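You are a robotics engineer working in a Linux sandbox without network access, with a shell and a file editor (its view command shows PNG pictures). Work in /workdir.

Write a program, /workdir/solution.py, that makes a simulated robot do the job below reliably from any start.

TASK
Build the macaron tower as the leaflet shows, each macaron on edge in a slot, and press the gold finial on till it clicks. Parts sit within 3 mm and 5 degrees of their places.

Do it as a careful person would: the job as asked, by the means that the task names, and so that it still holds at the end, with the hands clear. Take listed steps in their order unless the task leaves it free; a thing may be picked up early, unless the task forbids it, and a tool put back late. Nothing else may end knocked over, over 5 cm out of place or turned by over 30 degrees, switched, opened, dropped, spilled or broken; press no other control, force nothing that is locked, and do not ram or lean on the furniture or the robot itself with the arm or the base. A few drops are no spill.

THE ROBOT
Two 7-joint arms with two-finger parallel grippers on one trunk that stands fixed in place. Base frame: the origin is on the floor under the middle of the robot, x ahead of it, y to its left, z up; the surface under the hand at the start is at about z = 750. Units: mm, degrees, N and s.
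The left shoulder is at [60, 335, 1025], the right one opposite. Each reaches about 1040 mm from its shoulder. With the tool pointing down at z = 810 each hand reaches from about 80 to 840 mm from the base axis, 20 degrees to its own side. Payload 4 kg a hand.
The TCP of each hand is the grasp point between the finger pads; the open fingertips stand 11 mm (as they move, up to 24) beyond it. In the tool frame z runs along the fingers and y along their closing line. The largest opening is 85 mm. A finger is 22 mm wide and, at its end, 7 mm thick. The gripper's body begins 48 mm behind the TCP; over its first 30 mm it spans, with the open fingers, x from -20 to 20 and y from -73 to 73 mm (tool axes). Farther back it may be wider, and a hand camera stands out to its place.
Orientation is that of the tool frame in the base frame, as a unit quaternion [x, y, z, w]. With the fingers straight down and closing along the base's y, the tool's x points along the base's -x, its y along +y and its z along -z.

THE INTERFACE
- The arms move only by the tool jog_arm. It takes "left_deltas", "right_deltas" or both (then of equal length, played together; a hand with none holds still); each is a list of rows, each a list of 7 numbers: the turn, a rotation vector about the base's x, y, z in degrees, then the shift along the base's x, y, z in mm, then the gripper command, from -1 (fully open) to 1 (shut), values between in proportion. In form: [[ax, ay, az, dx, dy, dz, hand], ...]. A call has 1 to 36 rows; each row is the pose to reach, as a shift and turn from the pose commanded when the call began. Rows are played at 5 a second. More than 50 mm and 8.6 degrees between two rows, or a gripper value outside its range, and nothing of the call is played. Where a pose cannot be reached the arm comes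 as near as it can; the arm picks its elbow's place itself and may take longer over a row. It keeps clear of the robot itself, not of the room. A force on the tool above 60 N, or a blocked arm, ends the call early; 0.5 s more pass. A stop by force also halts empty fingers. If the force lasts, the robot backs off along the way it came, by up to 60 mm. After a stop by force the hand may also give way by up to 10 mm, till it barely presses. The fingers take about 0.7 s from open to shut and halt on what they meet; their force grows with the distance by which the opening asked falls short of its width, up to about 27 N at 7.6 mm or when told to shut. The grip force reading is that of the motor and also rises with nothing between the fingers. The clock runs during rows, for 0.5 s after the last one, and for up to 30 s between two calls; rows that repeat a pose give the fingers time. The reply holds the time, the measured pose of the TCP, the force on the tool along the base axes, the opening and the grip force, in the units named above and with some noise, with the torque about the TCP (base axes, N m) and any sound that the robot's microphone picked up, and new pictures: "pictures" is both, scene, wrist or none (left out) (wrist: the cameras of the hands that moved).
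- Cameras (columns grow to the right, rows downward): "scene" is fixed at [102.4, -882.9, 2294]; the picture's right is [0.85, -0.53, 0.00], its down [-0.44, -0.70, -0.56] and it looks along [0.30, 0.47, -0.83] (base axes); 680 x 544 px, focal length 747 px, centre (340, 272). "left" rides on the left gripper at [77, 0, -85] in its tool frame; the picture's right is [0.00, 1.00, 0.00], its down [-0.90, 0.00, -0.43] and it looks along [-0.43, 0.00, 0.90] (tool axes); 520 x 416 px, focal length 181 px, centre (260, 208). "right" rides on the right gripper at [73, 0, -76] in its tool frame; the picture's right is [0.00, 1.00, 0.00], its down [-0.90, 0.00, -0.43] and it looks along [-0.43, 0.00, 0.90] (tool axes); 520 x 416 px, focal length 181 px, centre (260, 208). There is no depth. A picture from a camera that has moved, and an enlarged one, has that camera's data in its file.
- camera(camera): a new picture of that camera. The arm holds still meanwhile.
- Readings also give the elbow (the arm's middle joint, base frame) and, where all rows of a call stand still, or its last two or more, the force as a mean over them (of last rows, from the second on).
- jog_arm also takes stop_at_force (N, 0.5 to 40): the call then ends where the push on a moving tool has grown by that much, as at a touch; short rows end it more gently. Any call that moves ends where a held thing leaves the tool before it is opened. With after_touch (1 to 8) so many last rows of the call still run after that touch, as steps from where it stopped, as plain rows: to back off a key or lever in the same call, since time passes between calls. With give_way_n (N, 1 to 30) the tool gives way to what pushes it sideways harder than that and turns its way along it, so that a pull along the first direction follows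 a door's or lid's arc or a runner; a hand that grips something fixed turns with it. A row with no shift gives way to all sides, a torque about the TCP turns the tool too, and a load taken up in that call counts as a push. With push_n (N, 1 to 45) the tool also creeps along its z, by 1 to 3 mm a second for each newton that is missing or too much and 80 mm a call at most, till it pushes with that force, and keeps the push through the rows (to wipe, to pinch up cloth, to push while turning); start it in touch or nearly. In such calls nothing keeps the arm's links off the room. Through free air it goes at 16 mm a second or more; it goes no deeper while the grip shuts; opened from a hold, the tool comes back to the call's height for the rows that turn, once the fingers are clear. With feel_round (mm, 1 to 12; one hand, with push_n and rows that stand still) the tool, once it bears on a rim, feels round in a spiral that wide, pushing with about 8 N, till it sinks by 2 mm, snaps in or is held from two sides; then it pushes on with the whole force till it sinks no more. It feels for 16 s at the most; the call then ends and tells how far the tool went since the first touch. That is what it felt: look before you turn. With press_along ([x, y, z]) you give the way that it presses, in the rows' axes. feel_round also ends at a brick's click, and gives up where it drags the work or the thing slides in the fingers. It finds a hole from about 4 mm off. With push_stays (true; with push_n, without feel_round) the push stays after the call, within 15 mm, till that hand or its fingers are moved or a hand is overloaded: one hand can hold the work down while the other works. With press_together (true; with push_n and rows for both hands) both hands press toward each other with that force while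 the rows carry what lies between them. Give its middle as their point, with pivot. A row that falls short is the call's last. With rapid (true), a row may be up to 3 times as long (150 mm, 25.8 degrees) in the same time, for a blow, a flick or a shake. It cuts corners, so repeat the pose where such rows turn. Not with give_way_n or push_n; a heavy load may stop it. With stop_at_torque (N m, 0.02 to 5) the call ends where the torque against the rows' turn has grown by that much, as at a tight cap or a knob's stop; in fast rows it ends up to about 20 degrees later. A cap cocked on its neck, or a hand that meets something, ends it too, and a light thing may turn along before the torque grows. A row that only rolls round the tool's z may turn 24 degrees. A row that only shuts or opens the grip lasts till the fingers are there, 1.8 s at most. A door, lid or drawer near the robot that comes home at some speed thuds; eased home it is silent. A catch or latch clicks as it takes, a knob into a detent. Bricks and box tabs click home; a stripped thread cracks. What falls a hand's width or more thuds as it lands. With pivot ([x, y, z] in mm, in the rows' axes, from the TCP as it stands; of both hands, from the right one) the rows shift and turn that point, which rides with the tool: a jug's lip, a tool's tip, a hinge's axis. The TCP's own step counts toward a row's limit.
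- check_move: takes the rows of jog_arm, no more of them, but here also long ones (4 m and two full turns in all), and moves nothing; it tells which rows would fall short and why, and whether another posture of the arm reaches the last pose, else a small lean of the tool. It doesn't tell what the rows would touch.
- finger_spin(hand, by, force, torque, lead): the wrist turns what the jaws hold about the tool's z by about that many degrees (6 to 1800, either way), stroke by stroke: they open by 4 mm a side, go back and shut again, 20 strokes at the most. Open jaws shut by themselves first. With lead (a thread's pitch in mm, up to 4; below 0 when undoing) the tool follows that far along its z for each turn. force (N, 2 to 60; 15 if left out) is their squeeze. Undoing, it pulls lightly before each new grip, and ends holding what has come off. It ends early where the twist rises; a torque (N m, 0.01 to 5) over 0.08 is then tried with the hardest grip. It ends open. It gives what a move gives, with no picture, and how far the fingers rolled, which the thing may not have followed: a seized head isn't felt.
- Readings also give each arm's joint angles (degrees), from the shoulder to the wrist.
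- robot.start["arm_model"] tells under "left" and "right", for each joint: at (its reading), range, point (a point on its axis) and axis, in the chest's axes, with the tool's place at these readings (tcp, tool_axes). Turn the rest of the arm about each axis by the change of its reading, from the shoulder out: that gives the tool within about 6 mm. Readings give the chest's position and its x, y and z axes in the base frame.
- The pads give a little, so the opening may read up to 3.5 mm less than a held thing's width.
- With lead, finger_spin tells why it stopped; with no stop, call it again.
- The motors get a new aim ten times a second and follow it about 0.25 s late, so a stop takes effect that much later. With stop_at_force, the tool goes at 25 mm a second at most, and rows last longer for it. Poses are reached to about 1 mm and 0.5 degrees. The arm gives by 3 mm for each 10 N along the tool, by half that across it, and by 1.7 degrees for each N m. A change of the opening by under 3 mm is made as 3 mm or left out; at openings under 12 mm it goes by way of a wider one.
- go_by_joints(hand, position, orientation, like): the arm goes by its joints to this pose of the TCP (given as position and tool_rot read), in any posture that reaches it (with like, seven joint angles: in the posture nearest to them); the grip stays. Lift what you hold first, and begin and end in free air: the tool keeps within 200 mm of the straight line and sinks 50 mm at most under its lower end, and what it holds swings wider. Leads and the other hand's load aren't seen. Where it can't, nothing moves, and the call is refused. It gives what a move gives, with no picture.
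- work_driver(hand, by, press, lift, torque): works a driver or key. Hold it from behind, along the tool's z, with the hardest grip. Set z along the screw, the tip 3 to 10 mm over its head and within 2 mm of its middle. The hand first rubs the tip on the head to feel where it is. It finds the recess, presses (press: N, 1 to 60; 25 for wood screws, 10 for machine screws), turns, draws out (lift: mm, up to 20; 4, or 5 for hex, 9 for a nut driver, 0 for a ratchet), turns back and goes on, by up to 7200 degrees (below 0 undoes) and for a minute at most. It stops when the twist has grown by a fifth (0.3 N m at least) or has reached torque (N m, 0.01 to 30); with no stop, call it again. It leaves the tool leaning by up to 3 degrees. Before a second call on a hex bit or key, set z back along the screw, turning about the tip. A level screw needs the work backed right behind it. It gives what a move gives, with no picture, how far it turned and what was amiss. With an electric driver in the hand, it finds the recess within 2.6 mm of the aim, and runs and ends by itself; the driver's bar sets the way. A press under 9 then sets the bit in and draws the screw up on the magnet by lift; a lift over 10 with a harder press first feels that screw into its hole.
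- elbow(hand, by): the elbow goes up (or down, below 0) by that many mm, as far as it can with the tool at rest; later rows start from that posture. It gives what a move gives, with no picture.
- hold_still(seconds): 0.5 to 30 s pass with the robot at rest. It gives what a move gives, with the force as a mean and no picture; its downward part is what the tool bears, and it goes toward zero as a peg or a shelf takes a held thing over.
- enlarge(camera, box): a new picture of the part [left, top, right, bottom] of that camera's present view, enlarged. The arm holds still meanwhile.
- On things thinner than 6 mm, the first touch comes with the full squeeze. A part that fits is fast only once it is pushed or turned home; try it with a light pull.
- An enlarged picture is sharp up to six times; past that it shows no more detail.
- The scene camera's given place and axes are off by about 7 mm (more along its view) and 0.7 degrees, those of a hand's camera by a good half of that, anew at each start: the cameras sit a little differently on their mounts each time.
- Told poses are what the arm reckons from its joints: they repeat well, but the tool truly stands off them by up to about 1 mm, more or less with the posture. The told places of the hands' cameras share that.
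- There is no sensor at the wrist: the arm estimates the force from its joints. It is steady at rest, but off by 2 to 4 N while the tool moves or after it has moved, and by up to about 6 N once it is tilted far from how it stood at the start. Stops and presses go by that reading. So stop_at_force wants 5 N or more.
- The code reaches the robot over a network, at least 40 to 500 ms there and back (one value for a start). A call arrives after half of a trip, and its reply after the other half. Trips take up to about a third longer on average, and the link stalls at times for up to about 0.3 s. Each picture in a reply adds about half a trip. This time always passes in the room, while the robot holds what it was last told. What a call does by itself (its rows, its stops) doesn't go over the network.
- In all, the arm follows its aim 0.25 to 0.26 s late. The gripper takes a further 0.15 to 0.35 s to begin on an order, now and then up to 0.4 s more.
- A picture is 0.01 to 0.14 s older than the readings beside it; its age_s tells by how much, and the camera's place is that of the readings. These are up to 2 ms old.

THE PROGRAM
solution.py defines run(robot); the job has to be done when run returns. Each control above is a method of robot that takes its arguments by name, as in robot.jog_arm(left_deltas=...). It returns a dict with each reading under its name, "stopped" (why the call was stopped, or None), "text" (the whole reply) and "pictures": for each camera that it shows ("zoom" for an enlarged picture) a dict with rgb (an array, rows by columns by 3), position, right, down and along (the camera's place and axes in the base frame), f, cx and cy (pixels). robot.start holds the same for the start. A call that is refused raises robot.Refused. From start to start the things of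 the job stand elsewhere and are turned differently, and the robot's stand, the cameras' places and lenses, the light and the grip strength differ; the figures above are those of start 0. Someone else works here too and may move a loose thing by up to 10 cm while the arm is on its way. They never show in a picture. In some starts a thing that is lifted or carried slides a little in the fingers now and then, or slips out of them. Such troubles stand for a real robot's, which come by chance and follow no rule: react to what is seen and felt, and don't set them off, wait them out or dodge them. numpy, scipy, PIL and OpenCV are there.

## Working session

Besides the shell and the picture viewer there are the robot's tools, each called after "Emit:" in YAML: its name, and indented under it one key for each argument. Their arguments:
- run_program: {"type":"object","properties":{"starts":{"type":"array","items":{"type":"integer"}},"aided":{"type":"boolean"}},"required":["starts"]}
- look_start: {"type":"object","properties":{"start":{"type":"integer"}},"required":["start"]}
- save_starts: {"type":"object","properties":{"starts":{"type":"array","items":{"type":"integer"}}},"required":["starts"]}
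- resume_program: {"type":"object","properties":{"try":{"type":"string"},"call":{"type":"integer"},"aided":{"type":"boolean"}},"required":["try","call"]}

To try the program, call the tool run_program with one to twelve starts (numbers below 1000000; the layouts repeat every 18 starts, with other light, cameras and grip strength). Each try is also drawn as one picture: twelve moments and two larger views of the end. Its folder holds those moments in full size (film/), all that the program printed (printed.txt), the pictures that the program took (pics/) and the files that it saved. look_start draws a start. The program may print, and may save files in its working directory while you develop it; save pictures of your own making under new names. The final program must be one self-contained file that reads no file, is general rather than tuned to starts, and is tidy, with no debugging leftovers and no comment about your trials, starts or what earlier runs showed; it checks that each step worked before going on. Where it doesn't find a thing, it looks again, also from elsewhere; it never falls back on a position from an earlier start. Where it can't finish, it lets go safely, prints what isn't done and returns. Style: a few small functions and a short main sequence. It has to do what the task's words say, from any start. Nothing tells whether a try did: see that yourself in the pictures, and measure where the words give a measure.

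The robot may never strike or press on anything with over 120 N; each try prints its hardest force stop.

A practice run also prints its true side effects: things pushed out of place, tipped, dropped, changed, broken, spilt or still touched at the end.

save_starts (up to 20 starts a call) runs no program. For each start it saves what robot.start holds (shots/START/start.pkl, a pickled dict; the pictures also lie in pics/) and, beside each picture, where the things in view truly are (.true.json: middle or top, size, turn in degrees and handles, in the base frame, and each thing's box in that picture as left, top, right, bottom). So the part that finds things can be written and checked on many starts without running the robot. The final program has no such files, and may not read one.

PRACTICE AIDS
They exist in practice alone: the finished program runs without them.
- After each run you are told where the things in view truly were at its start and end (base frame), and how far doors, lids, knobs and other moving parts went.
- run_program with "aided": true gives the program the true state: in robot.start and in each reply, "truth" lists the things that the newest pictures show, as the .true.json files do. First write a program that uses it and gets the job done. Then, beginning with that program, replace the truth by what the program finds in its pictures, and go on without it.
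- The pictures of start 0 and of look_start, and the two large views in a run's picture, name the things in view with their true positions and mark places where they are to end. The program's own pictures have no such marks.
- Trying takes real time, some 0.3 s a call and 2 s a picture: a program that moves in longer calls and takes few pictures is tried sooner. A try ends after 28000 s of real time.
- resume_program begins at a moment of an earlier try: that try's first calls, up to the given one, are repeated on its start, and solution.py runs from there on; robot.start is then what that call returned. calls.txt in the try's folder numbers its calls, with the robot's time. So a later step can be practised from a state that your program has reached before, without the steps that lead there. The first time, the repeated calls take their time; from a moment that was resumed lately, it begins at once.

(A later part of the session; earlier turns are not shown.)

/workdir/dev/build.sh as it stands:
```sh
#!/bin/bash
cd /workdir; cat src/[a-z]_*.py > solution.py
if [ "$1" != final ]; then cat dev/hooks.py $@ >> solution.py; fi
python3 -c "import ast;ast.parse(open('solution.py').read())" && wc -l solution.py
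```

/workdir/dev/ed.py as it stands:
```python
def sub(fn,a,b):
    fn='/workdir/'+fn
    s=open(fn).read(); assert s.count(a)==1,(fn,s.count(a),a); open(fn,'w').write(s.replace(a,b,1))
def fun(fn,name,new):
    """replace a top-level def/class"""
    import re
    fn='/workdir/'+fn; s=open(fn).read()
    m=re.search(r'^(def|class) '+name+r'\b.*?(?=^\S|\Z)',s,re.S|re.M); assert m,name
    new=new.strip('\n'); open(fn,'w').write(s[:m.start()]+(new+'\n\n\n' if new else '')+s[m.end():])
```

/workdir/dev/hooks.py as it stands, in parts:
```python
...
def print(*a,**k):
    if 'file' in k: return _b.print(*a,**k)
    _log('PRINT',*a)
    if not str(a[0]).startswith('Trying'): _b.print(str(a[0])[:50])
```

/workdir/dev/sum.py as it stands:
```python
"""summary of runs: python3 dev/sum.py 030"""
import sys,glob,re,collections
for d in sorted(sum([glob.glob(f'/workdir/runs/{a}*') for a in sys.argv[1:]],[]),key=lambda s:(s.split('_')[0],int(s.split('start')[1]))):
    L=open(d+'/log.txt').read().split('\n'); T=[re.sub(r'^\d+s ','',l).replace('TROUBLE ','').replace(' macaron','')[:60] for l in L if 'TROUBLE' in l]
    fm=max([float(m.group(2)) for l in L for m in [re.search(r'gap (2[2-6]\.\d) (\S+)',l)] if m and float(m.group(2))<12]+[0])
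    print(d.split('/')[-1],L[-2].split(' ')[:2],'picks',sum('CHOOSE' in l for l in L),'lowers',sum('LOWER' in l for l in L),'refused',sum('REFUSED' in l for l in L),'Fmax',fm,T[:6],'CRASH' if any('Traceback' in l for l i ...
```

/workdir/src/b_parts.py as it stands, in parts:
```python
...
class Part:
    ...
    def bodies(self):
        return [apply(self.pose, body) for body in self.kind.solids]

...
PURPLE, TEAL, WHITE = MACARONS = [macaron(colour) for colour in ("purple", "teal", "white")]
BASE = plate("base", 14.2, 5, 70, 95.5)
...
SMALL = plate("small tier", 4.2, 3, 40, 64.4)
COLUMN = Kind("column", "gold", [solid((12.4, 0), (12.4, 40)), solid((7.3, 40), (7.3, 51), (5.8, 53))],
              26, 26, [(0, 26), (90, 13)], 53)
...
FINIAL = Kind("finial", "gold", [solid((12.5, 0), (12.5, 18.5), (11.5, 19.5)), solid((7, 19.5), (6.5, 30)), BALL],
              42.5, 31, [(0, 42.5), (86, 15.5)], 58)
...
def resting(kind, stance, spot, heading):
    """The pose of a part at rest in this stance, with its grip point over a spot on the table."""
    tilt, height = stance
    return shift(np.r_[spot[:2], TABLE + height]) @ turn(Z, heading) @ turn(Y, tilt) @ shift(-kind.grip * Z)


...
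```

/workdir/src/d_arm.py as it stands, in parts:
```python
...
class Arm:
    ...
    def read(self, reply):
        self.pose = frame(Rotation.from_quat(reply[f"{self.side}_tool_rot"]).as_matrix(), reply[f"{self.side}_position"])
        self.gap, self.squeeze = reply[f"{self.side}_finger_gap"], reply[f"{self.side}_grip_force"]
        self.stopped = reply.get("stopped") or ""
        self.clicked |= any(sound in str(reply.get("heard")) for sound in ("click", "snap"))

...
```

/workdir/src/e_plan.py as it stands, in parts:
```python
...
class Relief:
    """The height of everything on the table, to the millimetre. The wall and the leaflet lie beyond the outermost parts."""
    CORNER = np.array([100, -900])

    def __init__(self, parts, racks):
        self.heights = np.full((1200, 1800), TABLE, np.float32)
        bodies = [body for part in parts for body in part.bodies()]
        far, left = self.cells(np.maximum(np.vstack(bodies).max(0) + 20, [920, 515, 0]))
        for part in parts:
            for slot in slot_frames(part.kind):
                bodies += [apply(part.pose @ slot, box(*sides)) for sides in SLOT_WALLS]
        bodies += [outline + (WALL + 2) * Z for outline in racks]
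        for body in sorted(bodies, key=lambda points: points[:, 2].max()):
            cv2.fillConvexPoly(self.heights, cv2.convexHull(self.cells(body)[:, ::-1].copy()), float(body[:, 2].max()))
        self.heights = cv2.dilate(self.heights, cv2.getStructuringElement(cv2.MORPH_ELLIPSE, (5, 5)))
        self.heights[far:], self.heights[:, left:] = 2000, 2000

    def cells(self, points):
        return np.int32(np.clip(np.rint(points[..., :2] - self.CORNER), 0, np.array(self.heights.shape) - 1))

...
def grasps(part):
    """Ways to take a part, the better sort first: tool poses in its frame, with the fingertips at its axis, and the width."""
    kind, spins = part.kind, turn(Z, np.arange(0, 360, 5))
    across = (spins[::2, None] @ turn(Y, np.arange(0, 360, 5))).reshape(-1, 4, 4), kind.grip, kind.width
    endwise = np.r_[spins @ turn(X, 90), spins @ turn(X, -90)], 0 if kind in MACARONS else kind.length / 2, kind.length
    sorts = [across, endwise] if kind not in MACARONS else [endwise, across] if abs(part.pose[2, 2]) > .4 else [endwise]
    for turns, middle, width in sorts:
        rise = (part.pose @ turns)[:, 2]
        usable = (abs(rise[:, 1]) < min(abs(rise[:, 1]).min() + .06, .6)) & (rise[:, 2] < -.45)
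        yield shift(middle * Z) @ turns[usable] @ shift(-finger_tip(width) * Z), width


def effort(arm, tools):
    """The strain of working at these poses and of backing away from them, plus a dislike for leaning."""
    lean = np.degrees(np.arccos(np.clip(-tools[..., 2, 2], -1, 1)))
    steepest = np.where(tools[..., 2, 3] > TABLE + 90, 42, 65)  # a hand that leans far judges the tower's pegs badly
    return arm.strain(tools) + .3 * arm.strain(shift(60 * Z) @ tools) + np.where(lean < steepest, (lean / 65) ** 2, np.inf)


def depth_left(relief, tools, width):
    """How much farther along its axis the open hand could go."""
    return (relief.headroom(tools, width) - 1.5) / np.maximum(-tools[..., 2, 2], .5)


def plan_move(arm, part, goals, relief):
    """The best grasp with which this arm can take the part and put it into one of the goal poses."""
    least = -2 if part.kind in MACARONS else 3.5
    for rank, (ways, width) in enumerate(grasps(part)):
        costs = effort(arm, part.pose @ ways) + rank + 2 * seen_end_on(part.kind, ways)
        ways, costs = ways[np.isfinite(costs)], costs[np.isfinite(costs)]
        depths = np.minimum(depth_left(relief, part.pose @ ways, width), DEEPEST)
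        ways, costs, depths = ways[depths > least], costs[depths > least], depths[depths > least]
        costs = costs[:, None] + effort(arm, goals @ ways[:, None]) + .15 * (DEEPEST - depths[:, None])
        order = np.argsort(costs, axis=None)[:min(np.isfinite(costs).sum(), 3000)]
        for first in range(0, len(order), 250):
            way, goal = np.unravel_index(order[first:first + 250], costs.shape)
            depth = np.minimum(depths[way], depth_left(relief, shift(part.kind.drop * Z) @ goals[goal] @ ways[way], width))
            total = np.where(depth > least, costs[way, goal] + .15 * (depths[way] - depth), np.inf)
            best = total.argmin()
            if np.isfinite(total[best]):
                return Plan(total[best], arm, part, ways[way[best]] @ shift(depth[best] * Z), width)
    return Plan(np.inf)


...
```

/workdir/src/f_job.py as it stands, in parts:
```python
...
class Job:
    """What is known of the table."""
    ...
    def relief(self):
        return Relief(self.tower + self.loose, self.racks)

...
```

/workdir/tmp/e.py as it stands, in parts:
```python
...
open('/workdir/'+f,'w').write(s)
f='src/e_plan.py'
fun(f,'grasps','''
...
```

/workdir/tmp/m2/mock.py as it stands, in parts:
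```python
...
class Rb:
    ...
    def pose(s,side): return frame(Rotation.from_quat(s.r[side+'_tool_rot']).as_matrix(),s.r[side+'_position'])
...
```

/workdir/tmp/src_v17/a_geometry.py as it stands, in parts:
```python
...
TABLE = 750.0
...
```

```bash
cd /workdir && python3 - <<'E'
import sys; sys.path.insert(0,'dev')
from ed import *
sub('src/e_plan.py','''    """The height of everything on the table, to the millimetre. The wall and the leaflet lie beyond the outermost parts."""''',
'''    """The height of everything on the table, to the millimetre. The base comes first among the parts.
    The wall is taken to stand just left of them all, and the leaflet to lean away from just behind them."""''')
sub('src/e_plan.py','''        far, left = self.cells(np.maximum(np.vstack(bodies).max(0) + 20, [920, 515, 0]))
''','''        behind, left = self.cells(np.array([bodies[0][:, 0].max(), max(np.vstack(bodies)[:, 1].max() + 20, 515)]))
''')
sub('src/e_plan.py','''        self.heights[far:], self.heights[:, left:] = 2000, 2000
''','''        rows = np.arange(len(self.heights), dtype=np.float32)[:, None]
        foot = np.maximum(maximum_filter(np.max(rows * (self.heights > TABLE), 0), 200), behind) + 20
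        self.heights = np.maximum(self.heights, TABLE + 1.7 * (rows - foot))
        self.heights[:, left:] = 2000
''')
E
cat > dev/mockall.sh <<'E'
#!/bin/bash
cd /workdir
for k in 0 1; do (mkdir -p tmp/m$k; sed "s#/workdir/tmp/mock#/workdir/tmp/m$k#g" dev/mock.py > tmp/m$k/mock.py; python3 tmp/m$k/mock.py $(seq $k 2 17) | grep -v "is built") & done; wait
E
chmod +x dev/mockall.sh; dev/build.sh; dev/mockall.sh | tr '\n' ';'; python3 dev/mock.py 13; grep -E "CHOOSE|TROUBLE|DELIV" tmp/mock/log.txt | tail -7
```

```text
1131 solution.py
0 calls 601 picks 19 troubles 0 ;2 calls 601 picks 19 troubles 0 ;4 calls 602 picks 19 troubles 0 ;6 calls 578 picks 18 troubles 0 ;8 calls 599 picks 19 troubles 0 ;10 calls 586 picks 18 troubles 0 ;12 calls 581 picks 18 troubles 0 ;14 calls 597 picks 19 troubles 0 ;16 calls 573 picks 18 troubles 0 ;1 calls 597 picks 19 troubles 0 ;3 calls 596 picks 19 troubles 0 ;5 calls 575 picks 18 troubles 0 ;7 calls 598 picks 19 troubles 0 ;9 calls 574 picks 18 troubles 0 ;11 calls 584 picks 18 troubles 0 ;13 calls 606 picks 19 troubles 0 ;15 calls 603 picks 19 troubles 0 ;17 calls 599 picks 19 troubles 0 ;The tower is built.
13 calls 606 picks 19 troubles 0 
0s #523 PLAN_DELIVERY lean 20 camz 0.34 head -64 cpu 0.0
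0s #541 CHOOSE finial right cost 1.75 seat 0 at [ 886.  -363.   765.5] lean 25 camz 0.42 head 4 width 58 depth 8.5 cpu 0.1
0s #554 PLAN_DELIVERY None cpu 0.0
0s #554 PLAN_DELIVERY None cpu 0.0
0s #554 PLAN_DELIVERY lean 6 camz -0.09 head -30 cpu 0.0
0s #563 CHOOSE finial left cost 2.66 seat 0 at [448.4  -4.9 765.5] lean 46 camz 0.72 head 60 width 31 depth 9.9 cpu 0.0
0s #577 PLAN_DELIVERY lean 40 camz -0.64 head 106 cpu 0.0
```

```bash
cd /workdir && cat > dev/cover.py <<'E'
import sys
exec(open('/workdir/dev/mock.py').read().split("for n in map(int,sys.argv[1:]):")[0])
job=Job(Rb(13)); base=Part(BASE,resting(BASE,BASE.stances[0],np.array([640,0]),0)); job.tower=[base]
xs=[300,350,400,600,800,850,880,910,940,970]; ys=[-650,-550,-350,-200,200,350,450,520]
for kind,st,heads in [(FINIAL,1,range(0,360,30)),(SMALL,0,[0]),(COLUMN,0,[0]),(COLUMN,1,range(0,180,30)),(PURPLE,0,range(0,180,30)),(PURPLE,1,[0])]:
    print(kind.name,st,xs)
    for y in ys:
        row=[]
        for x in xs:
            bad=0
            for h in heads:
                part=Part(kind,resting(kind,kind.stances[st],np.array([x,y]),h)); job.loose=[part]; rel=job.relief(); ok=False
                for arm in job.arms:
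                    for ways,w in grasps(part):
                        T=part.pose@ways; T=T[np.isfinite(effort(arm,T))]
                        if len(T) and depth_left(rel,T,w).max()>(-2 if kind in MACARONS else 3.5): ok=True; break
                    if ok: break
                bad+=not ok
            row.append(bad)
        print('  ',y,' '.join(f'{b:2d}' if b else ' .' for b in row))
E
time python3 dev/cover.py
```

```text
finial 1 [300, 350, 400, 600, 800, 850, 880, 910, 940, 970]
   -650  1  .  .  .  3  7  7  8 10 12
   -550  .  .  .  .  .  2  3  4  6  6
   -350  .  .  .  .  .  .  .  .  4  5
   -200  .  .  .  .  .  .  .  1  4  6
   200  .  .  .  .  .  .  .  1  3  6
   350  .  .  .  .  .  .  1  1  5  5
   450  1  1  .  .  4  6  7  8 10 10
   520  4  3  2  .  7 11 11 12 12 12
small tier 0 [300, 350, 400, 600, 800, 850, 880, 910, 940, 970]
   -650  .  .  .  .  .  .  .  .  .  .
   -550  .  .  .  .  .  .  .  .  .  .
   -350  .  .  .  .  .  .  .  .  .  .
   -200  .  .  .  .  .  .  .  .  .  .
   200  .  .  .  .  .  .  .  .  .  .
   350  .  .  .  .  .  .  .  .  .  .
   450  .  .  .  .  .  .  .  .  .  .
   520  .  .  .  .  .  .  .  .  .  .
column 0 [300, 350, 400, 600, 800, 850, 880, 910, 940, 970]
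   -650  .  .  .  .  .  .  .  .  .  .
   -550  .  .  .  .  .  .  .  .  .  .
   -350  .  .  .  .  .  .  .  .  .  .
   -200  .  .  .  .  .  .  .  .  .  .
   200  .  .  .  .  .  .  .  .  .  .
   350  .  .  .  .  .  .  .  .  .  .
   450  .  .  .  .  .  .  .  .  .  .
   520  .  .  .  .  .  1  1  1  1  1
column 1 [300, 350, 400, 600, 800, 850, 880, 910, 940, 970]
   -650  .  .  .  .  2  4  4  4  6  6
   -550  .  .  .  .  .  2  2  2  3  4
   -350  .  .  .  .  .  .  .  .  2  4
   -200  .  .  .  .  .  .  .  .  2  4
   200  .  .  .  .  .  .  .  .  3  4
   350  .  .  .  .  .  .  .  .  3  4
   450  .  .  .  .  2  4  4  4  4  6
   520  2  2  1  .  3  5  5  6  6  6
purple macaron 0 [300, 350, 400, 600, 800, 850, 880, 910, 940, 970]
   -650  3  3  2  1  4  5  5  5  6  6
   -550  .  .  .  .  2  4  4  4  5  5
   -350  .  .  .  .  1  3  3  3  5  5
   -200  .  .  .  .  1  3  3  3  5  5
   200  .  .  .  .  1  3  3  3  5  5
   350  .  .  .  .  1  3  3  3  5  5
   450  2  2  1  .  3  4  4  4  5  5
   520  4  4  3  3  5  5  5  6  6  6
purple macaron 1 [300, 350, 400, 600, 800, 850, 880, 910, 940, 970]
   -650  .  .  .  .  .  .  .  .  .  .
   -550  .  .  .  .  .  .  .  .  .  .
   -350  .  .  .  .  .  .  .  .  .  .
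   -200  .  .  .  .  .  .  .  .  .  .
   200  .  .  .  .  .  .  .  .  .  .
   350  .  .  .  .  .  .  .  .  .  .
   450  .  .  .  .  .  .  .  .  .  .
   520  .  .  .  .  .  .  1  1  1  1
real	0m34.497s
user	0m34.135s
sys	0m0.288s
```

```bash
cd /workdir && python3 - <<'E'
import sys; sys.path.insert(0,'dev')
from ed import *
sub('src/e_plan.py','''    sorts = [across, endwise] if kind not in MACARONS else [endwise, across] if abs(part.pose[2, 2]) > .4 else [endwise]
    for turns, middle, width in sorts:
''','''    for turns, middle, width in [endwise, across] if kind in MACARONS else [across] if kind.slots else [across, endwise]:
''')
sub('src/e_plan.py',"part.pose @ ways) + rank + 2","part.pose @ ways) + 6 * rank + 2")
E
dev/build.sh; dev/mockall.sh | tr '\n' ';'; cp -r src tmp/src_v18
```

```text
1130 solution.py
0 calls 601 picks 19 troubles 0 ;2 calls 601 picks 19 troubles 0 ;4 calls 602 picks 19 troubles 0 ;6 calls 578 picks 18 troubles 0 ;8 calls 599 picks 19 troubles 0 ;10 calls 586 picks 18 troubles 0 ;12 calls 581 picks 18 troubles 0 ;14 calls 597 picks 19 troubles 0 ;16 calls 573 picks 18 troubles 0 ;1 calls 597 picks 19 troubles 0 ;3 calls 596 picks 19 troubles 0 ;5 calls 575 picks 18 troubles 0 ;7 calls 598 picks 19 troubles 0 ;9 calls 574 picks 18 troubles 0 ;11 calls 584 picks 18 troubles 0 ;13 calls 606 picks 19 troubles 0 ;15 calls 603 picks 19 troubles 0 ;17 calls 599 picks 19 troubles 0 ;
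```

Emit:
run_program:
  starts: [1,3,4,6,7,9,13,15,17]
  aided: true

```text
start 1: the program ran to its end; ended at 813 s after 698 calls; force stops 0; side effects: none; picture: runs/031_start1/film.png
truly, at the start (base frame, mm): tower base middle [510.0, -61.0, 773.0], turned -98.0 degrees; tower column middle [471.0, 127.0, 776.0], turned -66.0 degrees; large tier middle [834.0, 288.0, 768.0], turned 123.0 degrees; tower column middle [409.0, -442.0, 776.0], turned 105.0 degrees; small tier middle [745.0, -240.0, 768.0], turned 100.0 degrees; purple macaron middle [551.0, 210.0, 780.0], turned 9.0 degrees; purple macaron middle [481.0, -307.0, 780.0], turned 20.0 degrees; purple macaron middle [641.0, 107.0, 780.0], turned 9.0 degrees; purple macaron middle [531.0, -227.0, 780.0], turned 20.0 degrees; purple macaron middle [568.0, 95.0, 780.0], turned 9.0 degrees; teal macaron middle [550.0, -281.0, 780.0], turned 20.0 degrees; teal macaron middle [560.0, 153.0, 780.0], turned 9.0 degrees; teal macaron middle [624.0, 221.0, 780.0], turned 9.0 degrees; teal macaron middle [501.0, -361.0, 780.0], turned 20.0 degrees; white macaron middle [461.0, -252.0, 780.0], turned 20.0 degrees; white macaron middle [633.0, 164.0, 780.0], turned 9.0 degrees
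truly, at the end (base frame, mm): tower base middle [510.0, -61.0, 773.0], turned -98.0 degrees; large tier middle [510.0, -60.0, 842.0], turned -7.0 degrees; small tier middle [511.0, -59.0, 906.0], turned 142.0 degrees; purple macaron middle [479.0, -125.0, 784.0], turned 64.0 degrees; purple macaron middle [440.0, -51.0, 784.0], turned -8.0 degrees; purple macaron middle [560.0, -108.0, 784.0], turned -43.0 degrees; teal macaron middle [564.0, -67.0, 848.0], turned -6.0 degrees; teal macaron middle [456.0, -53.0, 848.0], turned -7.0 degrees; teal macaron middle [503.0, -115.0, 848.0], turned 83.0 degrees; white macaron middle [470.0, -54.0, 912.0], turned -8.0 degrees; white macaron middle [527.0, -97.0, 912.0], turned -68.0 degrees; white macaron middle [537.0, -27.0, 912.0], turned 52.0 degrees; tower finial middle [511.0, -59.0, 941.0], turned -71.0 degrees; macaron rack middle [516.0, -294.0, 763.0], turned -70.0 degrees; macaron rack middle [596.0, 159.0, 763.0], turned -81.0 degrees
The tower is built.

start 3: the program ran to its end; ended at 1078 s after 766 calls; force stops 0; side effects: none; picture: runs/031_start3/film.png
truly, at the start (base frame, mm): tower base middle [625.0, -61.0, 773.0], turned 93.0 degrees; tower column middle [508.0, 101.0, 776.0], turned 44.0 degrees; large tier middle [876.0, 292.0, 768.0], turned -11.0 degrees; tower column middle [502.0, -448.0, 776.0], turned -142.0 degrees; small tier middle [684.0, -271.0, 768.0], turned 75.0 degrees; purple macaron middle [598.0, 213.0, 780.0], turned -3.0 degrees; purple macaron middle [456.0, -290.0, 780.0], turned 4.0 degrees; purple macaron middle [667.0, 93.0, 780.0], turned -3.0 degrees; purple macaron middle [526.0, -227.0, 780.0], turned 4.0 degrees; purple macaron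 middle [593.0, 97.0, 780.0], turned -3.0 degrees; teal macaron middle [530.0, -285.0, 780.0], turned 4.0 degrees; teal macaron middle [595.0, 155.0, 780.0], turned -3.0 degrees; teal macaron middle [672.0, 209.0, 780.0], turned -3.0 degrees; teal macaron middle [461.0, -348.0, 780.0], turned 4.0 degrees; white macaron middle [452.0, -232.0, 780.0], turned 4.0 degrees; white macaron middle [669.0, 151.0, 780.0], turned -3.0 degrees
truly, at the end (base frame, mm): tower base middle [625.0, -61.0, 773.0], turned 93.0 degrees; large tier middle [624.0, -61.0, 842.0], turned -123.0 degrees; small tier middle [625.0, -60.0, 906.0], turned 117.0 degrees; purple macaron middle [566.0, -23.0, 784.0], turned -33.0 degrees; purple macaron middle [693.0, -57.0, 784.0], turned 3.0 degrees; purple macaron middle [642.0, 5.0, 784.0], turned -105.0 degrees; purple macaron middle [570.0, -105.0, 784.0], turned 39.0 degrees; purple macaron middle [650.0, -125.0, 784.0], turned -69.0 degrees; teal macaron middle [595.0, -107.0, 848.0], turned 58.0 degrees; teal macaron middle [579.0, -32.0, 848.0], turned -33.0 degrees; teal macaron middle [669.0, -89.0, 848.0], turned -32.0 degrees; teal macaron middle [653.0, -17.0, 848.0], turned 57.0 degrees; white macaron middle [659.0, -42.0, 912.0], turned 27.0 degrees; white macaron middle [592.0, -40.0, 912.0], turned -33.0 degrees; white macaron middle [623.0, -100.0, 912.0], turned 88.0 degrees; tower finial middle [625.0, -60.0, 941.0], turned 79.0 degrees
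The tower is built.

start 4: the program ran to its end; ended at 1095 s after 732 calls; force stops 0; side effects: none; picture: runs/031_start4/film.png
truly, at the start (base frame, mm): tower base middle [574.0, -3.0, 773.0], turned -100.0 degrees; tower column middle [739.0, 282.0, 776.0], turned -176.0 degrees; large tier middle [815.0, 93.0, 768.0], turned -79.0 degrees; tower column middle [676.0, -419.0, 776.0], turned 96.0 degrees; small tier middle [798.0, -327.0, 768.0], turned -75.0 degrees; purple macaron middle [594.0, 298.0, 780.0], turned -7.0 degrees; purple macaron middle [566.0, -221.0, 780.0], turned -2.0 degrees; purple macaron middle [653.0, 174.0, 780.0], turned -7.0 degrees; purple macaron middle [642.0, -165.0, 780.0], turned -2.0 degrees; purple macaron middle [580.0, 183.0, 780.0], turned -7.0 degrees; teal macaron middle [640.0, -223.0, 780.0], turned -2.0 degrees; teal macaron middle [587.0, 241.0, 780.0], turned -7.0 degrees; teal macaron middle [668.0, 289.0, 780.0], turned -7.0 degrees; teal macaron middle [564.0, -278.0, 780.0], turned -2.0 degrees; white macaron middle [568.0, -163.0, 780.0], turned -2.0 degrees; white macaron middle [660.0, 231.0, 780.0], turned -7.0 degrees
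truly, at the end (base frame, mm): tower base middle [574.0, -3.0, 773.0], turned -100.0 degrees; tower column middle [576.0, -3.0, 874.0], turned 129.0 degrees; large tier middle [575.0, -3.0, 842.0], turned -100.0 degrees; small tier middle [576.0, -2.0, 906.0], turned 21.0 degrees; purple macaron middle [639.0, 27.0, 784.0], turned 26.0 degrees; purple macaron middle [622.0, -54.0, 784.0], turned -45.0 degrees; purple macaron middle [565.0, 66.0, 784.0], turned -82.0 degrees; purple macaron middle [541.0, -64.0, 784.0], turned 62.0 degrees; purple macaron middle [504.0, 9.0, 784.0], turned -10.0 degrees; teal macaron middle [564.0, -57.0, 848.0], turned 80.0 degrees; teal macaron middle [586.0, 51.0, 848.0], turned -100.0 degrees; teal macaron middle [522.0, 6.0, 848.0], turned -10.0 degrees; white macaron middle [535.0, 5.0, 912.0], turned -9.0 degrees; white macaron middle [591.0, -41.0, 912.0], turned -70.0 degrees; white macaron middle [602.0, 30.0, 912.0], turned 50.0 degrees; tower finial middle [576.0, -2.0, 941.0], turned -161.0 degrees
The tower is built.

start 6: the program ran to its end; ended at 1035 s after 756 calls; force stops 0; side effects: none; picture: runs/031_start6/film.png
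truly, at the start (base frame, mm): tower base middle [654.0, 44.0, 773.0], turned -91.0 degrees; tower column middle [480.0, 49.0, 776.0], turned -98.0 degrees; large tier middle [778.0, 384.0, 768.0], turned 99.0 degrees; tower column middle [386.0, -331.0, 776.0], turned -59.0 degrees; small tier middle [740.0, -155.0, 768.0], turned -94.0 degrees; purple macaron middle [480.0, 328.0, 780.0], turned -18.0 degrees; purple macaron middle [499.0, -172.0, 780.0], turned -4.0 degrees; purple macaron middle [514.0, 195.0, 780.0], turned -18.0 degrees; purple macaron middle [577.0, -119.0, 780.0], turned -4.0 degrees; purple macaron middle [444.0, 218.0, 780.0], turned -18.0 degrees; teal macaron middle [573.0, -177.0, 780.0], turned -4.0 degrees; teal macaron middle [462.0, 273.0, 780.0], turned -18.0 degrees; teal macaron middle [550.0, 305.0, 780.0], turned -18.0 degrees; teal macaron middle [495.0, -230.0, 780.0], turned -4.0 degrees; white macaron middle [503.0, -114.0, 780.0], turned -4.0 degrees; white macaron middle [532.0, 250.0, 780.0], turned -18.0 degrees
truly, at the end (base frame, mm): tower base middle [654.0, 44.0, 773.0], turned -91.0 degrees; large tier middle [655.0, 44.0, 842.0], turned 90.0 degrees; tower column middle [655.0, 44.0, 874.0], turned -142.0 degrees; small tier middle [655.0, 44.0, 906.0], turned -86.0 degrees; purple macaron middle [709.0, 3.0, 784.0], turned -37.0 degrees; purple macaron middle [584.0, 45.0, 784.0], turned -1.0 degrees; purple macaron middle [632.0, -21.0, 784.0], turned 71.0 degrees; teal macaron middle [602.0, 44.0, 848.0], turned 0.0 degrees; teal macaron middle [707.0, 44.0, 848.0], turned 0.0 degrees; teal macaron middle [655.0, -11.0, 848.0], turned 90.0 degrees; white macaron middle [672.0, 80.0, 912.0], turned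 64.0 degrees; white macaron middle [677.0, 12.0, 912.0], turned -56.0 degrees; white macaron middle [617.0, 42.0, 912.0], turned 4.0 degrees; tower finial middle [655.0, 44.0, 941.0], turned -112.0 degrees; macaron rack middle [497.0, 261.0, 763.0], turned -108.0 degrees; macaron rack middle [536.0, -174.0, 763.0], turned -94.0 degrees
The tower is built.

start 7: the program ran to its end; ended at 1033 s after 789 calls; force stops 0; side effects: none; picture: runs/031_start7/film.png
truly, at the start (base frame, mm): tower base middle [612.0, -49.0, 773.0], turned -89.0 degrees; tower column middle [528.0, 335.0, 776.0], turned -113.0 degrees; large tier middle [801.0, 275.0, 768.0], turned -24.0 degrees; tower column middle [698.0, -550.0, 776.0], turned 13.0 degrees; small tier middle [828.0, -391.0, 768.0], turned -135.0 degrees; purple macaron middle [532.0, 230.0, 780.0], turned -10.0 degrees; purple macaron middle [452.0, -297.0, 780.0], turned 34.0 degrees; purple macaron middle [584.0, 103.0, 780.0], turned -10.0 degrees; purple macaron middle [480.0, -208.0, 780.0], turned 34.0 degrees; purple macaron middle [512.0, 116.0, 780.0], turned -10.0 degrees; teal macaron middle [513.0, -256.0, 780.0], turned 34.0 degrees; teal macaron middle [522.0, 173.0, 780.0], turned -10.0 degrees; teal macaron middle [605.0, 217.0, 780.0], turned -10.0 degrees; teal macaron middle [484.0, -345.0, 780.0], turned 34.0 degrees; white macaron middle [419.0, -249.0, 780.0], turned 34.0 degrees; white macaron middle [595.0, 160.0, 780.0], turned -10.0 degrees
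truly, at the end (base frame, mm): tower base middle [612.0, -49.0, 773.0], turned -89.0 degrees; tower column middle [613.0, -50.0, 874.0], turned -80.0 degrees; large tier middle [613.0, -49.0, 842.0], turned -88.0 degrees; tower column middle [612.0, -49.0, 810.0], turned 72.0 degrees; small tier middle [613.0, -49.0, 906.0], turned -88.0 degrees; purple macaron middle [589.0, 16.0, 784.0], turned -71.0 degrees; purple macaron middle [593.0, -115.0, 784.0], turned 74.0 degrees; purple macaron middle [542.0, -49.0, 784.0], turned 1.0 degrees; purple macaron middle [670.0, -6.0, 784.0], turned 37.0 degrees; purple macaron middle [668.0, -88.0, 784.0], turned -35.0 degrees; teal macaron middle [668.0, -47.0, 848.0], turned 2.0 degrees; teal macaron middle [559.0, -52.0, 848.0], turned 2.0 degrees; teal macaron middle [610.0, 4.0, 848.0], turned -87.0 degrees; teal macaron middle [616.0, -104.0, 848.0], turned 93.0 degrees; white macaron middle [633.0, -13.0, 912.0], turned 62.0 degrees; white macaron middle [635.0, -84.0, 912.0], turned -58.0 degrees
The tower is built.

start 9: the program ran to its end; ended at 1039 s after 713 calls; force stops 0; side effects: none; picture: runs/031_start9/film.png
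truly, at the start (base frame, mm): tower base middle [595.0, -15.0, 773.0], turned 88.0 degrees; tower column middle [687.0, 387.0, 776.0], turned -25.0 degrees; large tier middle [865.0, 342.0, 768.0], turned -82.0 degrees; tower column middle [489.0, -381.0, 776.0], turned 93.0 degrees; small tier middle [769.0, -319.0, 768.0], turned 5.0 degrees; purple macaron middle [572.0, 286.0, 780.0], turned 4.0 degrees; purple macaron middle [527.0, -257.0, 780.0], turned -5.0 degrees; purple macaron middle [653.0, 175.0, 780.0], turned 4.0 degrees; purple macaron middle [606.0, -207.0, 780.0], turned -5.0 degrees; purple macaron middle [579.0, 170.0, 780.0], turned 4.0 degrees; teal macaron middle [601.0, -264.0, 780.0], turned -5.0 degrees; teal macaron middle [576.0, 228.0, 780.0], turned 4.0 degrees; teal macaron middle [646.0, 291.0, 780.0], turned 4.0 degrees; teal macaron middle [522.0, -315.0, 780.0], turned -5.0 degrees; white macaron middle [533.0, -200.0, 780.0], turned -5.0 degrees; white macaron middle [649.0, 233.0, 780.0], turned 4.0 degrees
truly, at the end (base frame, mm): tower base middle [595.0, -15.0, 773.0], turned 88.0 degrees; tower column middle [596.0, -15.0, 810.0], turned -80.0 degrees; large tier middle [596.0, -15.0, 842.0], turned -147.0 degrees; tower column middle [596.0, -15.0, 874.0], turned 46.0 degrees; small tier middle [597.0, -15.0, 906.0], turned 64.0 degrees; purple macaron middle [619.0, 50.0, 784.0], turned -111.0 degrees; purple macaron middle [613.0, -82.0, 784.0], turned 106.0 degrees; purple macaron middle [541.0, 29.0, 784.0], turned -38.0 degrees; purple macaron middle [537.0, -54.0, 784.0], turned 34.0 degrees; purple macaron middle [666.0, -19.0, 784.0], turned -2.0 degrees; teal macaron middle [642.0, 15.0, 848.0], turned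 34.0 degrees; teal macaron middle [566.0, 31.0, 848.0], turned -57.0 degrees; teal macaron middle [624.0, -60.0, 848.0], turned -57.0 degrees; teal macaron middle [551.0, -46.0, 848.0], turned 34.0 degrees; white macaron middle [565.0, -37.0, 912.0], turned 35.0 degrees; white macaron middle [594.0, 24.0, 912.0], turned -85.0 degrees
The tower is built.

start 13: the program ran to its end; ended at 921 s after 723 calls; force stops 0; side effects: none; picture: runs/031_start13/film.png
truly, at the start (base frame, mm): tower base middle [723.0, 44.0, 773.0], turned -94.0 degrees; tower column middle [742.0, 446.0, 776.0], turned -145.0 degrees; large tier middle [769.0, 264.0, 768.0], turned -73.0 degrees; tower column middle [456.0, -285.0, 776.0], turned -122.0 degrees; small tier middle [800.0, -151.0, 768.0], turned 173.0 degrees; purple macaron middle [498.0, 237.0, 780.0], turned -5.0 degrees; purple macaron middle [604.0, -193.0, 780.0], turned 3.0 degrees; purple macaron middle [562.0, 115.0, 780.0], turned -5.0 degrees; purple macaron middle [675.0, -132.0, 780.0], turned 3.0 degrees; purple macaron middle [489.0, 121.0, 780.0], turned -5.0 degrees; teal macaron middle [678.0, -190.0, 780.0], turned 3.0 degrees; teal macaron middle [494.0, 179.0, 780.0], turned -5.0 degrees; teal macaron middle [572.0, 230.0, 780.0], turned -5.0 degrees; teal macaron middle [607.0, -251.0, 780.0], turned 3.0 degrees; white macaron middle [601.0, -136.0, 780.0], turned 3.0 degrees; white macaron middle [567.0, 173.0, 780.0], turned -5.0 degrees
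truly, at the end (base frame, mm): tower base middle [723.0, 44.0, 773.0], turned -94.0 degrees; large tier middle [724.0, 45.0, 842.0], turned -94.0 degrees; small tier middle [725.0, 44.0, 906.0], turned 147.0 degrees; purple macaron middle [776.0, 0.0, 784.0], turned -40.0 degrees; purple macaron middle [784.0, 81.0, 784.0], turned 32.0 degrees; purple macaron middle [707.0, 111.0, 784.0], turned -75.0 degrees; purple macaron middle [696.0, -22.0, 784.0], turned 68.0 degrees; purple macaron middle [655.0, 49.0, 784.0], turned -4.0 degrees; teal macaron middle [728.0, 100.0, 848.0], turned -94.0 degrees; teal macaron middle [669.0, 48.0, 848.0], turned -4.0 degrees; white macaron middle [746.0, 79.0, 912.0], turned 57.0 degrees; white macaron middle [744.0, 9.0, 912.0], turned -64.0 degrees; white macaron middle [683.0, 46.0, 912.0], turned -3.0 degrees; tower finial middle [725.0, 44.0, 941.0], turned 72.0 degrees; macaron rack middle [530.0, 176.0, 763.0], turned -95.0 degrees
The tower is built.

start 15: the program ran to its end; ended at 859 s after 719 calls; force stops 0; side effects: none; picture: runs/031_start15/film.png
truly, at the start (base frame, mm): tower base middle [604.0, -4.0, 773.0], turned -89.0 degrees; tower column middle [627.0, 381.0, 776.0], turned 87.0 degrees; large tier middle [779.0, 303.0, 768.0], turned -4.0 degrees; tower column middle [679.0, -404.0, 776.0], turned 68.0 degrees; small tier middle [823.0, -389.0, 768.0], turned -87.0 degrees; purple macaron middle [518.0, 301.0, 780.0], turned -11.0 degrees; purple macaron middle [495.0, -233.0, 780.0], turned -4.0 degrees; purple macaron middle [569.0, 173.0, 780.0], turned -11.0 degrees; purple macaron middle [573.0, -181.0, 780.0], turned -4.0 degrees; purple macaron middle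 [497.0, 187.0, 780.0], turned -11.0 degrees; teal macaron middle [569.0, -239.0, 780.0], turned -4.0 degrees; teal macaron middle [507.0, 244.0, 780.0], turned -11.0 degrees; teal macaron middle [591.0, 287.0, 780.0], turned -11.0 degrees; teal macaron middle [491.0, -291.0, 780.0], turned -4.0 degrees; white macaron middle [499.0, -175.0, 780.0], turned -4.0 degrees; white macaron middle [580.0, 230.0, 780.0], turned -11.0 degrees
truly, at the end (base frame, mm): tower base middle [604.0, -4.0, 773.0], turned -89.0 degrees; tower column middle [605.0, -4.0, 874.0], turned 34.0 degrees; large tier middle [605.0, -5.0, 842.0], turned -88.0 degrees; tower column middle [604.0, -4.0, 810.0], turned 119.0 degrees; small tier middle [606.0, -4.0, 906.0], turned -88.0 degrees; purple macaron middle [582.0, 63.0, 784.0], turned -72.0 degrees; purple macaron middle [533.0, -5.0, 784.0], turned 0.0 degrees; purple macaron middle [582.0, -71.0, 784.0], turned 72.0 degrees; purple macaron middle [662.0, -45.0, 784.0], turned -35.0 degrees; teal macaron middle [606.0, -57.0, 848.0], turned 91.0 degrees; teal macaron middle [604.0, 48.0, 848.0], turned -88.0 degrees; teal macaron middle [550.0, -7.0, 848.0], turned 1.0 degrees; teal macaron middle [660.0, -3.0, 848.0], turned 1.0 degrees; white macaron middle [623.0, 30.0, 912.0], turned 62.0 degrees; white macaron middle [626.0, -37.0, 912.0], turned -57.0 degrees; white macaron middle [567.0, -5.0, 912.0], turned 2.0 degrees
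The tower is built.

start 17: the program ran to its end; ended at 1216 s after 862 calls; force stops 0; side effects: none; picture: runs/031_start17/film.png
truly, at the start (base frame, mm): tower base middle [620.0, -69.0, 773.0], turned -97.0 degrees; tower column middle [611.0, 333.0, 776.0], turned -94.0 degrees; large tier middle [747.0, 226.0, 768.0], turned -92.0 degrees; tower column middle [515.0, -443.0, 776.0], turned 3.0 degrees; small tier middle [777.0, -396.0, 768.0], turned -124.0 degrees; purple macaron middle [470.0, 195.0, 780.0], turned 28.0 degrees; purple macaron middle [487.0, -299.0, 780.0], turned -1.0 degrees; purple macaron middle [590.0, 127.0, 780.0], turned 28.0 degrees; purple macaron middle [561.0, -242.0, 780.0], turned -1.0 degrees; purple macaron middle [524.0, 93.0, 780.0], turned 28.0 degrees; teal macaron middle [561.0, -300.0, 780.0], turned -1.0 degrees; teal macaron middle [497.0, 144.0, 780.0], turned 28.0 degrees; teal macaron middle [535.0, 230.0, 780.0], turned 28.0 degrees; teal macaron middle [486.0, -357.0, 780.0], turned -1.0 degrees; white macaron middle [487.0, -241.0, 780.0], turned -1.0 degrees; white macaron middle [562.0, 179.0, 780.0], turned 28.0 degrees
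truly, at the end (base frame, mm): tower base middle [620.0, -69.0, 773.0], turned -97.0 degrees; large tier middle [620.0, -70.0, 842.0], turned -97.0 degrees; small tier middle [621.0, -70.0, 906.0], turned -94.0 degrees; purple macaron middle [607.0, -2.0, 784.0], turned -79.0 degrees; purple macaron middle [549.0, -61.0, 784.0], turned -7.0 degrees; purple macaron middle [590.0, -134.0, 784.0], turned 66.0 degrees; purple macaron middle [682.0, -35.0, 784.0], turned 29.0 degrees; teal macaron middle [675.0, -77.0, 848.0], turned -6.0 degrees; teal macaron middle [626.0, -18.0, 848.0], turned -97.0 degrees; teal macaron middle [567.0, -64.0, 848.0], turned -7.0 degrees; teal macaron middle [614.0, -125.0, 848.0], turned 84.0 degrees; white macaron middle [583.0, -68.0, 912.0], turned -4.0 degrees; white macaron middle [639.0, -105.0, 912.0], turned -64.0 degrees; white macaron middle [645.0, -36.0, 912.0], turned 56.0 degrees; tower finial middle [621.0, -70.0, 941.0], turned 82.0 degrees; macaron rack middle [523.0, -301.0, 763.0], turned -90.0 degrees
The tower is built.
```

```bash
cd /workdir; python3 dev/sum.py 031; grep -h CALFIT runs/031_*/log.txt | awk '{print $4,$5}' | sort | tr '\n' ';'
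```

```text
031_start1 ['813s', '#698'] picks 17 lowers 35 refused 0 Fmax 4.0 [] 
031_start3 ['1078s', '#766'] picks 18 lowers 37 refused 0 Fmax 3.2 ['#317 the column is not in its place'] 
031_start4 ['1095s', '#732'] picks 19 lowers 39 refused 0 Fmax 3.2 [] 
031_start6 ['1035s', '#756'] picks 19 lowers 37 refused 0 Fmax 3.3 ['#653 the finial slipped out of the fingers', '#692 the finial slipped out of the fingers'] 
031_start7 ['1033s', '#789'] picks 19 lowers 38 refused 0 Fmax 3.9 ['#550 the fingers missed the small tier'] 
031_start9 ['1038s', '#713'] picks 18 lowers 37 refused 0 Fmax 3.6 [] 
031_start13 ['921s', '#723'] picks 18 lowers 37 refused 0 Fmax 3.9 [] 
031_start15 ['859s', '#719'] picks 18 lowers 37 refused 3 Fmax 3.6 [] 
031_start17 ['1216s', '#862'] picks 20 lowers 39 refused 0 Fmax 3.4 ['#344 the fingers missed the large tier', '#581 the column slipped out of the fingers'] 
1.0 0.84;1.0 0.88;1.0 0.92;1.0 0.94;1.0 0.94;1.0 0.94;1.0 0.95;1.0 0.95;1.0 0.95;1.0 0.95;1.0 0.95;1.0 0.96;1.0 0.96;1.0 0.96;1.0 0.96;1.0 0.96;1.0 0.97;1.0 0.97;
```

```bash
cd /workdir && echo "--3"; dev/lg 031_start3 292 330 m | cut -c1-165; echo "--6"; dev/lg 031_start6 636 656 m;  dev/lg 031_start6 678 694 m
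```

```text
--3
#293 jog r [ 502.7 -447.4 829.1] F [0.6, 0.0, 1.3] gap 38.7 0.1 
#294 jog r [ 502.9 -447.7 807.1] F [0.2, 1.1, 1.6] gap 38.7 0.0 9 
#295 jog r [ 502.5 -447.7 789. ] F [1.7, -0.6, 0.3] gap 38.7 0.0 8 
#295 LOWER short -0.6 off [-0.1 -0.2 -0.6 0.2 -0.2 0. ]
#296 jog r [ 502.5 -447.7 789.1] F [1.6, -0.8, 0.4] gap 25.5 31.5 
#297 jog r [ 502.8 -447.9 834.7] F [1.4, 0.1, -2.5] gap 25.5 31.1 
#299 FIT check_grip 1.00 54 d [-0.8 0. 1.6 0.1 1.7 -0. ] column [ 500.9 -447.1 820.5] tilt 1.7 az 170 | err [-1.1 0.9 -1.5] tyaw -142.0 ttilt 0
#299 PLAN_DELIVERY lean 5 camz -0.09 head -33
#300 jog r [ 502.6 -447.9 935. ] F [0.4, 0.8, -0.6] gap 25.5 31.7 
#301 go_ r [597. -43.7 934.6] F [0.7, 0.3, -0.5] gap 25.5 31.2 
#302 jog r [597.6 -44.1 918.1] F [1.2, 0.0, -0.7] gap 25.5 31.3 
#304 FIT check_tower 0.85 167 d [-0.6 -0.1 0.1 0. 0. -0.2] base [624. -60.8 773.7] tilt 0.0 az -69 yaw 146.8 | err [-1. 0.2 0.7] tyaw 93.0 ttilt 0 dyaw -0.2
#306 FIT check_grip 0.74 53 d [-1.2 -0.1 0.9 0. 1.1 -0. ] column [595.8 -42.5 904.7] tilt 0.9 az 153 | err [-1.2 0.5 -1.3] tyaw -161.0 ttilt 0
#307 jog r [625.1 -61.4 850.9] F [-0.1, -0.2, 0.1] gap 25.5 31.3 
#308 jog r [624.8 -61.5 852.1] F [0.2, 0.1, -0.4] gap 25.5 31.4 
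#310 FIT check_grip 0.83 53 d [-0.8 -0.3 1.1 -0.2 1.7 0. ] column [623.4 -59.9 838.5] tilt 1.8 az 140 | err [-0.6 0.1 -0.5] tyaw -161.0 ttilt 0
#311 jog r [624.6 -61.9 839.6] F [0.3, -1.2, 0.4] gap 25.5 31.6 9 
#312 jog r [624.5 -61.7 822.9] F [0.5, 0.0, -0.5] gap 25.5 31.7 14 
#312 LOWER short 0.0 off [-0.3 -0. 0. -0. -0.1 -0.1]
#313 jog r [624.4 -61.7 822.9] F [0.5, 0.0, 0.0] gap 37.5 0.1 
#314 jog r [624.7 -61.7 868.5] F [2.2, 1.5, 0.0] gap 37.5 0.0 
#315 jog r [596.8 -43.8 946.6] F [0.2, -0.2, -1.2] gap 37.5 0.1 
#317 FIT check_seat 0.88 49 d [-1. 1.3 0.3 4.7 6.7 0.3] column [623. -59.6 811. ] tilt 8.2 az -35 | err [-1. 1.4 0. ] tyaw -161.0 ttilt 0
#317 TROUBLE the column is not in its place
#317 PRINT Trying again: the column is not in its place.
#318 go_ r [623.7 -60.1 984.5] F [1.0, -0.4, -0.8] gap 37.5 0.1 
#320 FIT check_seat 0.74 54 d [ 0. 0.4 0. 0.1 0.5 -0.1] column [624. -60.4 810.8] tilt 0.6 az -17 | err [ 0. 0.6 -0.2] tyaw -161.0 ttilt 0
#322 FIT check_tower 0.87 175 d [ 0. 0.2 -0.1 -0. 0. 0.1] base [624. -60.6 773.6] tilt 0.0 az -56 yaw 147.0 | err [-1. 0.4 0.6] tyaw 93.0 ttilt 0 dyaw -0.0
#323 FIT review_tower 0.87 87 d [ 0.5 0.5 0.2 1. -0.6 0.3] purple [565.9 -22. 784.4] tilt 88.9 az 57 | err [-0.1 1. 0.4] tyaw -33.0 ttilt 90
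#324 FIT review_tower 0.93 87 d [ 0.6 0.2 0.2 0.3 0.3 -0.8] purple [ 570.3 -104.5 784.4] tilt 89.5 az 128 | err [0.3 0.5 0.4] tyaw 39.0 ttilt 90
#325 FIT review_tower 0.89 89 d [ 1. 1.1 0. -0.4 0.5 -0.4] purple [ 650.1 -124.9 784.2] tilt 89.3 az -159 | err [0.1 0.1 0.2] tyaw -69.0 ttilt 90
#326 FIT review_tower 0.74 89 d [-0.9 0.3 0.3 0.9 0.4 0.3] purple [693. -56.7 784.5] tilt 91.0 az -87 | err [0. 0.3 0.5] tyaw 3.0 ttilt 90
#327 FIT review_tower 0.79 89 d [ 0.4 -1.5 -0.1 -0.1 -0.2 0.2] purple [642.5 5.5 784.2] tilt 89.9 az -15 | err [0.5 0.5 0.2] tyaw -105.0 ttilt 90
#328 go_ r [ 369.5 -369.9 1080.1] F [0.4, 0.9, 0.3] gap 37.5 0.1 
#329 go_ l [ 540.8 100.2 1069.5] F [-1.3, -1.2, 0.7] gap 38.7 0.0 
--6
#636 jog r [669.1 74. 951.9] F [-0.1, 0.5, -0.1] gap 25.9 2.7 9 
#637 jog r [668.8 74.9 934.4] F [-0.8, -0.7, 1.3] gap 25.9 2.5 8 
#637 LOWER short -0.5 off [-0.3 0.9 -0.5 -0.1 -0.2 0. ]
#638 jog r [668.8 74.8 934.8] F [-0.8, -0.7, 1.4] gap 37.8 0.0 
#639 jog r [668.9 74. 980. ] F [-1.5, 0.0, 0.5] gap 37.8 0.1 
#640 jog r [ 613.1 -38. 1047.7] F [0.1, 0.0, 0.0] gap 37.8 0.0 
#642 FIT check_seat 0.80 90 d [-0.3 -0.3 0.3 0.3 0.8 -0.1] white [672.8 80.7 912.2] tilt 90.9 az -26 | err [0.8 0.7 0.2] tyaw 64.0 ttilt 90
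#642 CHOOSE finial right cost 5.99 seat 0 at [ 631.7 -383.1 765.5] lean 26 camz -0.44 head -34 width 31 depth 3.9
#643 go_ r [ 572.3 -384. 1047. ] F [-0.7, 0.6, 1.1] gap 37.8 0.0 
#644 jog r [ 631.8 -395.9 852.2] F [-0.5, -1.2, 0.4] gap 37.8 0.1 
#645 jog r [ 632. -395.1 852.6] F [0.0, -1.6, -0.3] gap 44.8 0.1 
#648 jog r [ 638.7 -386.9 822.9] F [-1.1, -1.4, 1.8] gap 44.8 0.2 
#649 jog r [ 637.3 -386.9 799.7] F [-0.4, 0.0, 1.8] gap 44.8 0.1 9 
#650 jog r [ 637.8 -386.9 782.6] F [1.0, -1.0, 1.4] gap 44.5 0.0 8 
#650 LOWER short -0.3 off [-0.2 -0. -0.3 -0. 0.2 -0.2]
#651 jog r [ 638.7 -387.2 783. ] F [-1.2, -1.8, 3.2] gap 31.7 31.2 
#652 jog r [ 638.6 -387. 827.6] F [0.3, -0.5, 1.2] gap 31.7 30.6 
#652 PLAN_DELIVERY None
#652 PLAN_DELIVERY lean 60 camz 0.87 head 130
#653 jog r [ 578.5 -376.3 1036.3] F [0.0, -0.7, 0.5] gap 21.8 0.0 stopped in row 9 (right hand): the held thing left the tool; the commanded pose is now the measured one 
#653 TROUBLE the finial slipped out of the fingers
#653 PRINT Trying again: the finial slipped out of the fingers.
#654 jog r [ 577.7 -376.9 1037.6] F [-0.4, -0.3, 1.1] gap 21.8 0.0 
#655 go_ r [ 369.9 -369.8 1080.1] F [0.9, 1.7, 1.2] gap 21.8 0.0 
#656 go_ l [ 588.1 76.9 1111.4] F [0.4, 0.5, 1.1] gap 37.8 0.1 
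#678 jog r [ 526.1 -420.6 840.5] F [-0.6, -0.1, 0.7] gap 44.5 0.0 
#681 jog r [ 552. -401.6 815.4] F [0.1, 0.2, 1.3] gap 44.5 0.1 
#682 jog r [ 553.1 -401.7 793.6] F [-1.1, 1.0, 0.1] gap 44.5 0.1 9 
#683 jog r [ 552.3 -402.6 776.4] F [-0.9, 1.3, 0.4] gap 44.5 0.0 8 
#683 LOWER short 0.1 off [-0. -1. 0.1 0.1 0.2 0.1]
#684 jog r [ 552.2 -402.5 776.8] F [-0.4, 1.2, -0.4] gap 30.4 35.0 
#685 jog r [ 551.9 -401.8 822.3] F [-2.0, 1.0, -1.2] gap 30.4 35.0 
#687 FIT check_grip 0.92 76 d [-0.2 0.3 0.3 -0.4 -0.8 0.5] finial [ 569.2 -388.3 809.4] tilt 85.0 az -143
#687 PLAN_DELIVERY None
#687 PLAN_DELIVERY lean 49 camz -0.76 head -100
#688 jog r [ 552.4 -402.5 1046.9] F [-0.5, 0.9, -0.9] gap 30.4 35.1 
#689 go_ r [ 446. -15.3 1047.3] F [0.7, -1.0, 0.4] gap 30.4 35.1 
#690 jog r [446.6 -15.3 940.5] F [-0.8, 0.3, 2.4] gap 22.4 0.1 stopped in row 5 (right hand): the held thing left the tool; the commanded pose is now the measured one {'h
#692 FIT check_grip 0.00 63 d [-0. 0. 0. 0. 0. 0.] finial [448.9 -4.5 917.6] tilt 0.3 az -85
#692 TROUBLE the finial slipped out of the fingers
#692 PRINT Trying again: the finial slipped out of the fingers.
#693 jog r [ 446.8 -15.3 1047.1] F [-0.9, -1.4, 0.7] gap 22.4 0.0 
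#694 go_ r [ 369.9 -369.9 1079.9] F [0.6, 0.7, 0.7] gap 22.4 0.0 
```

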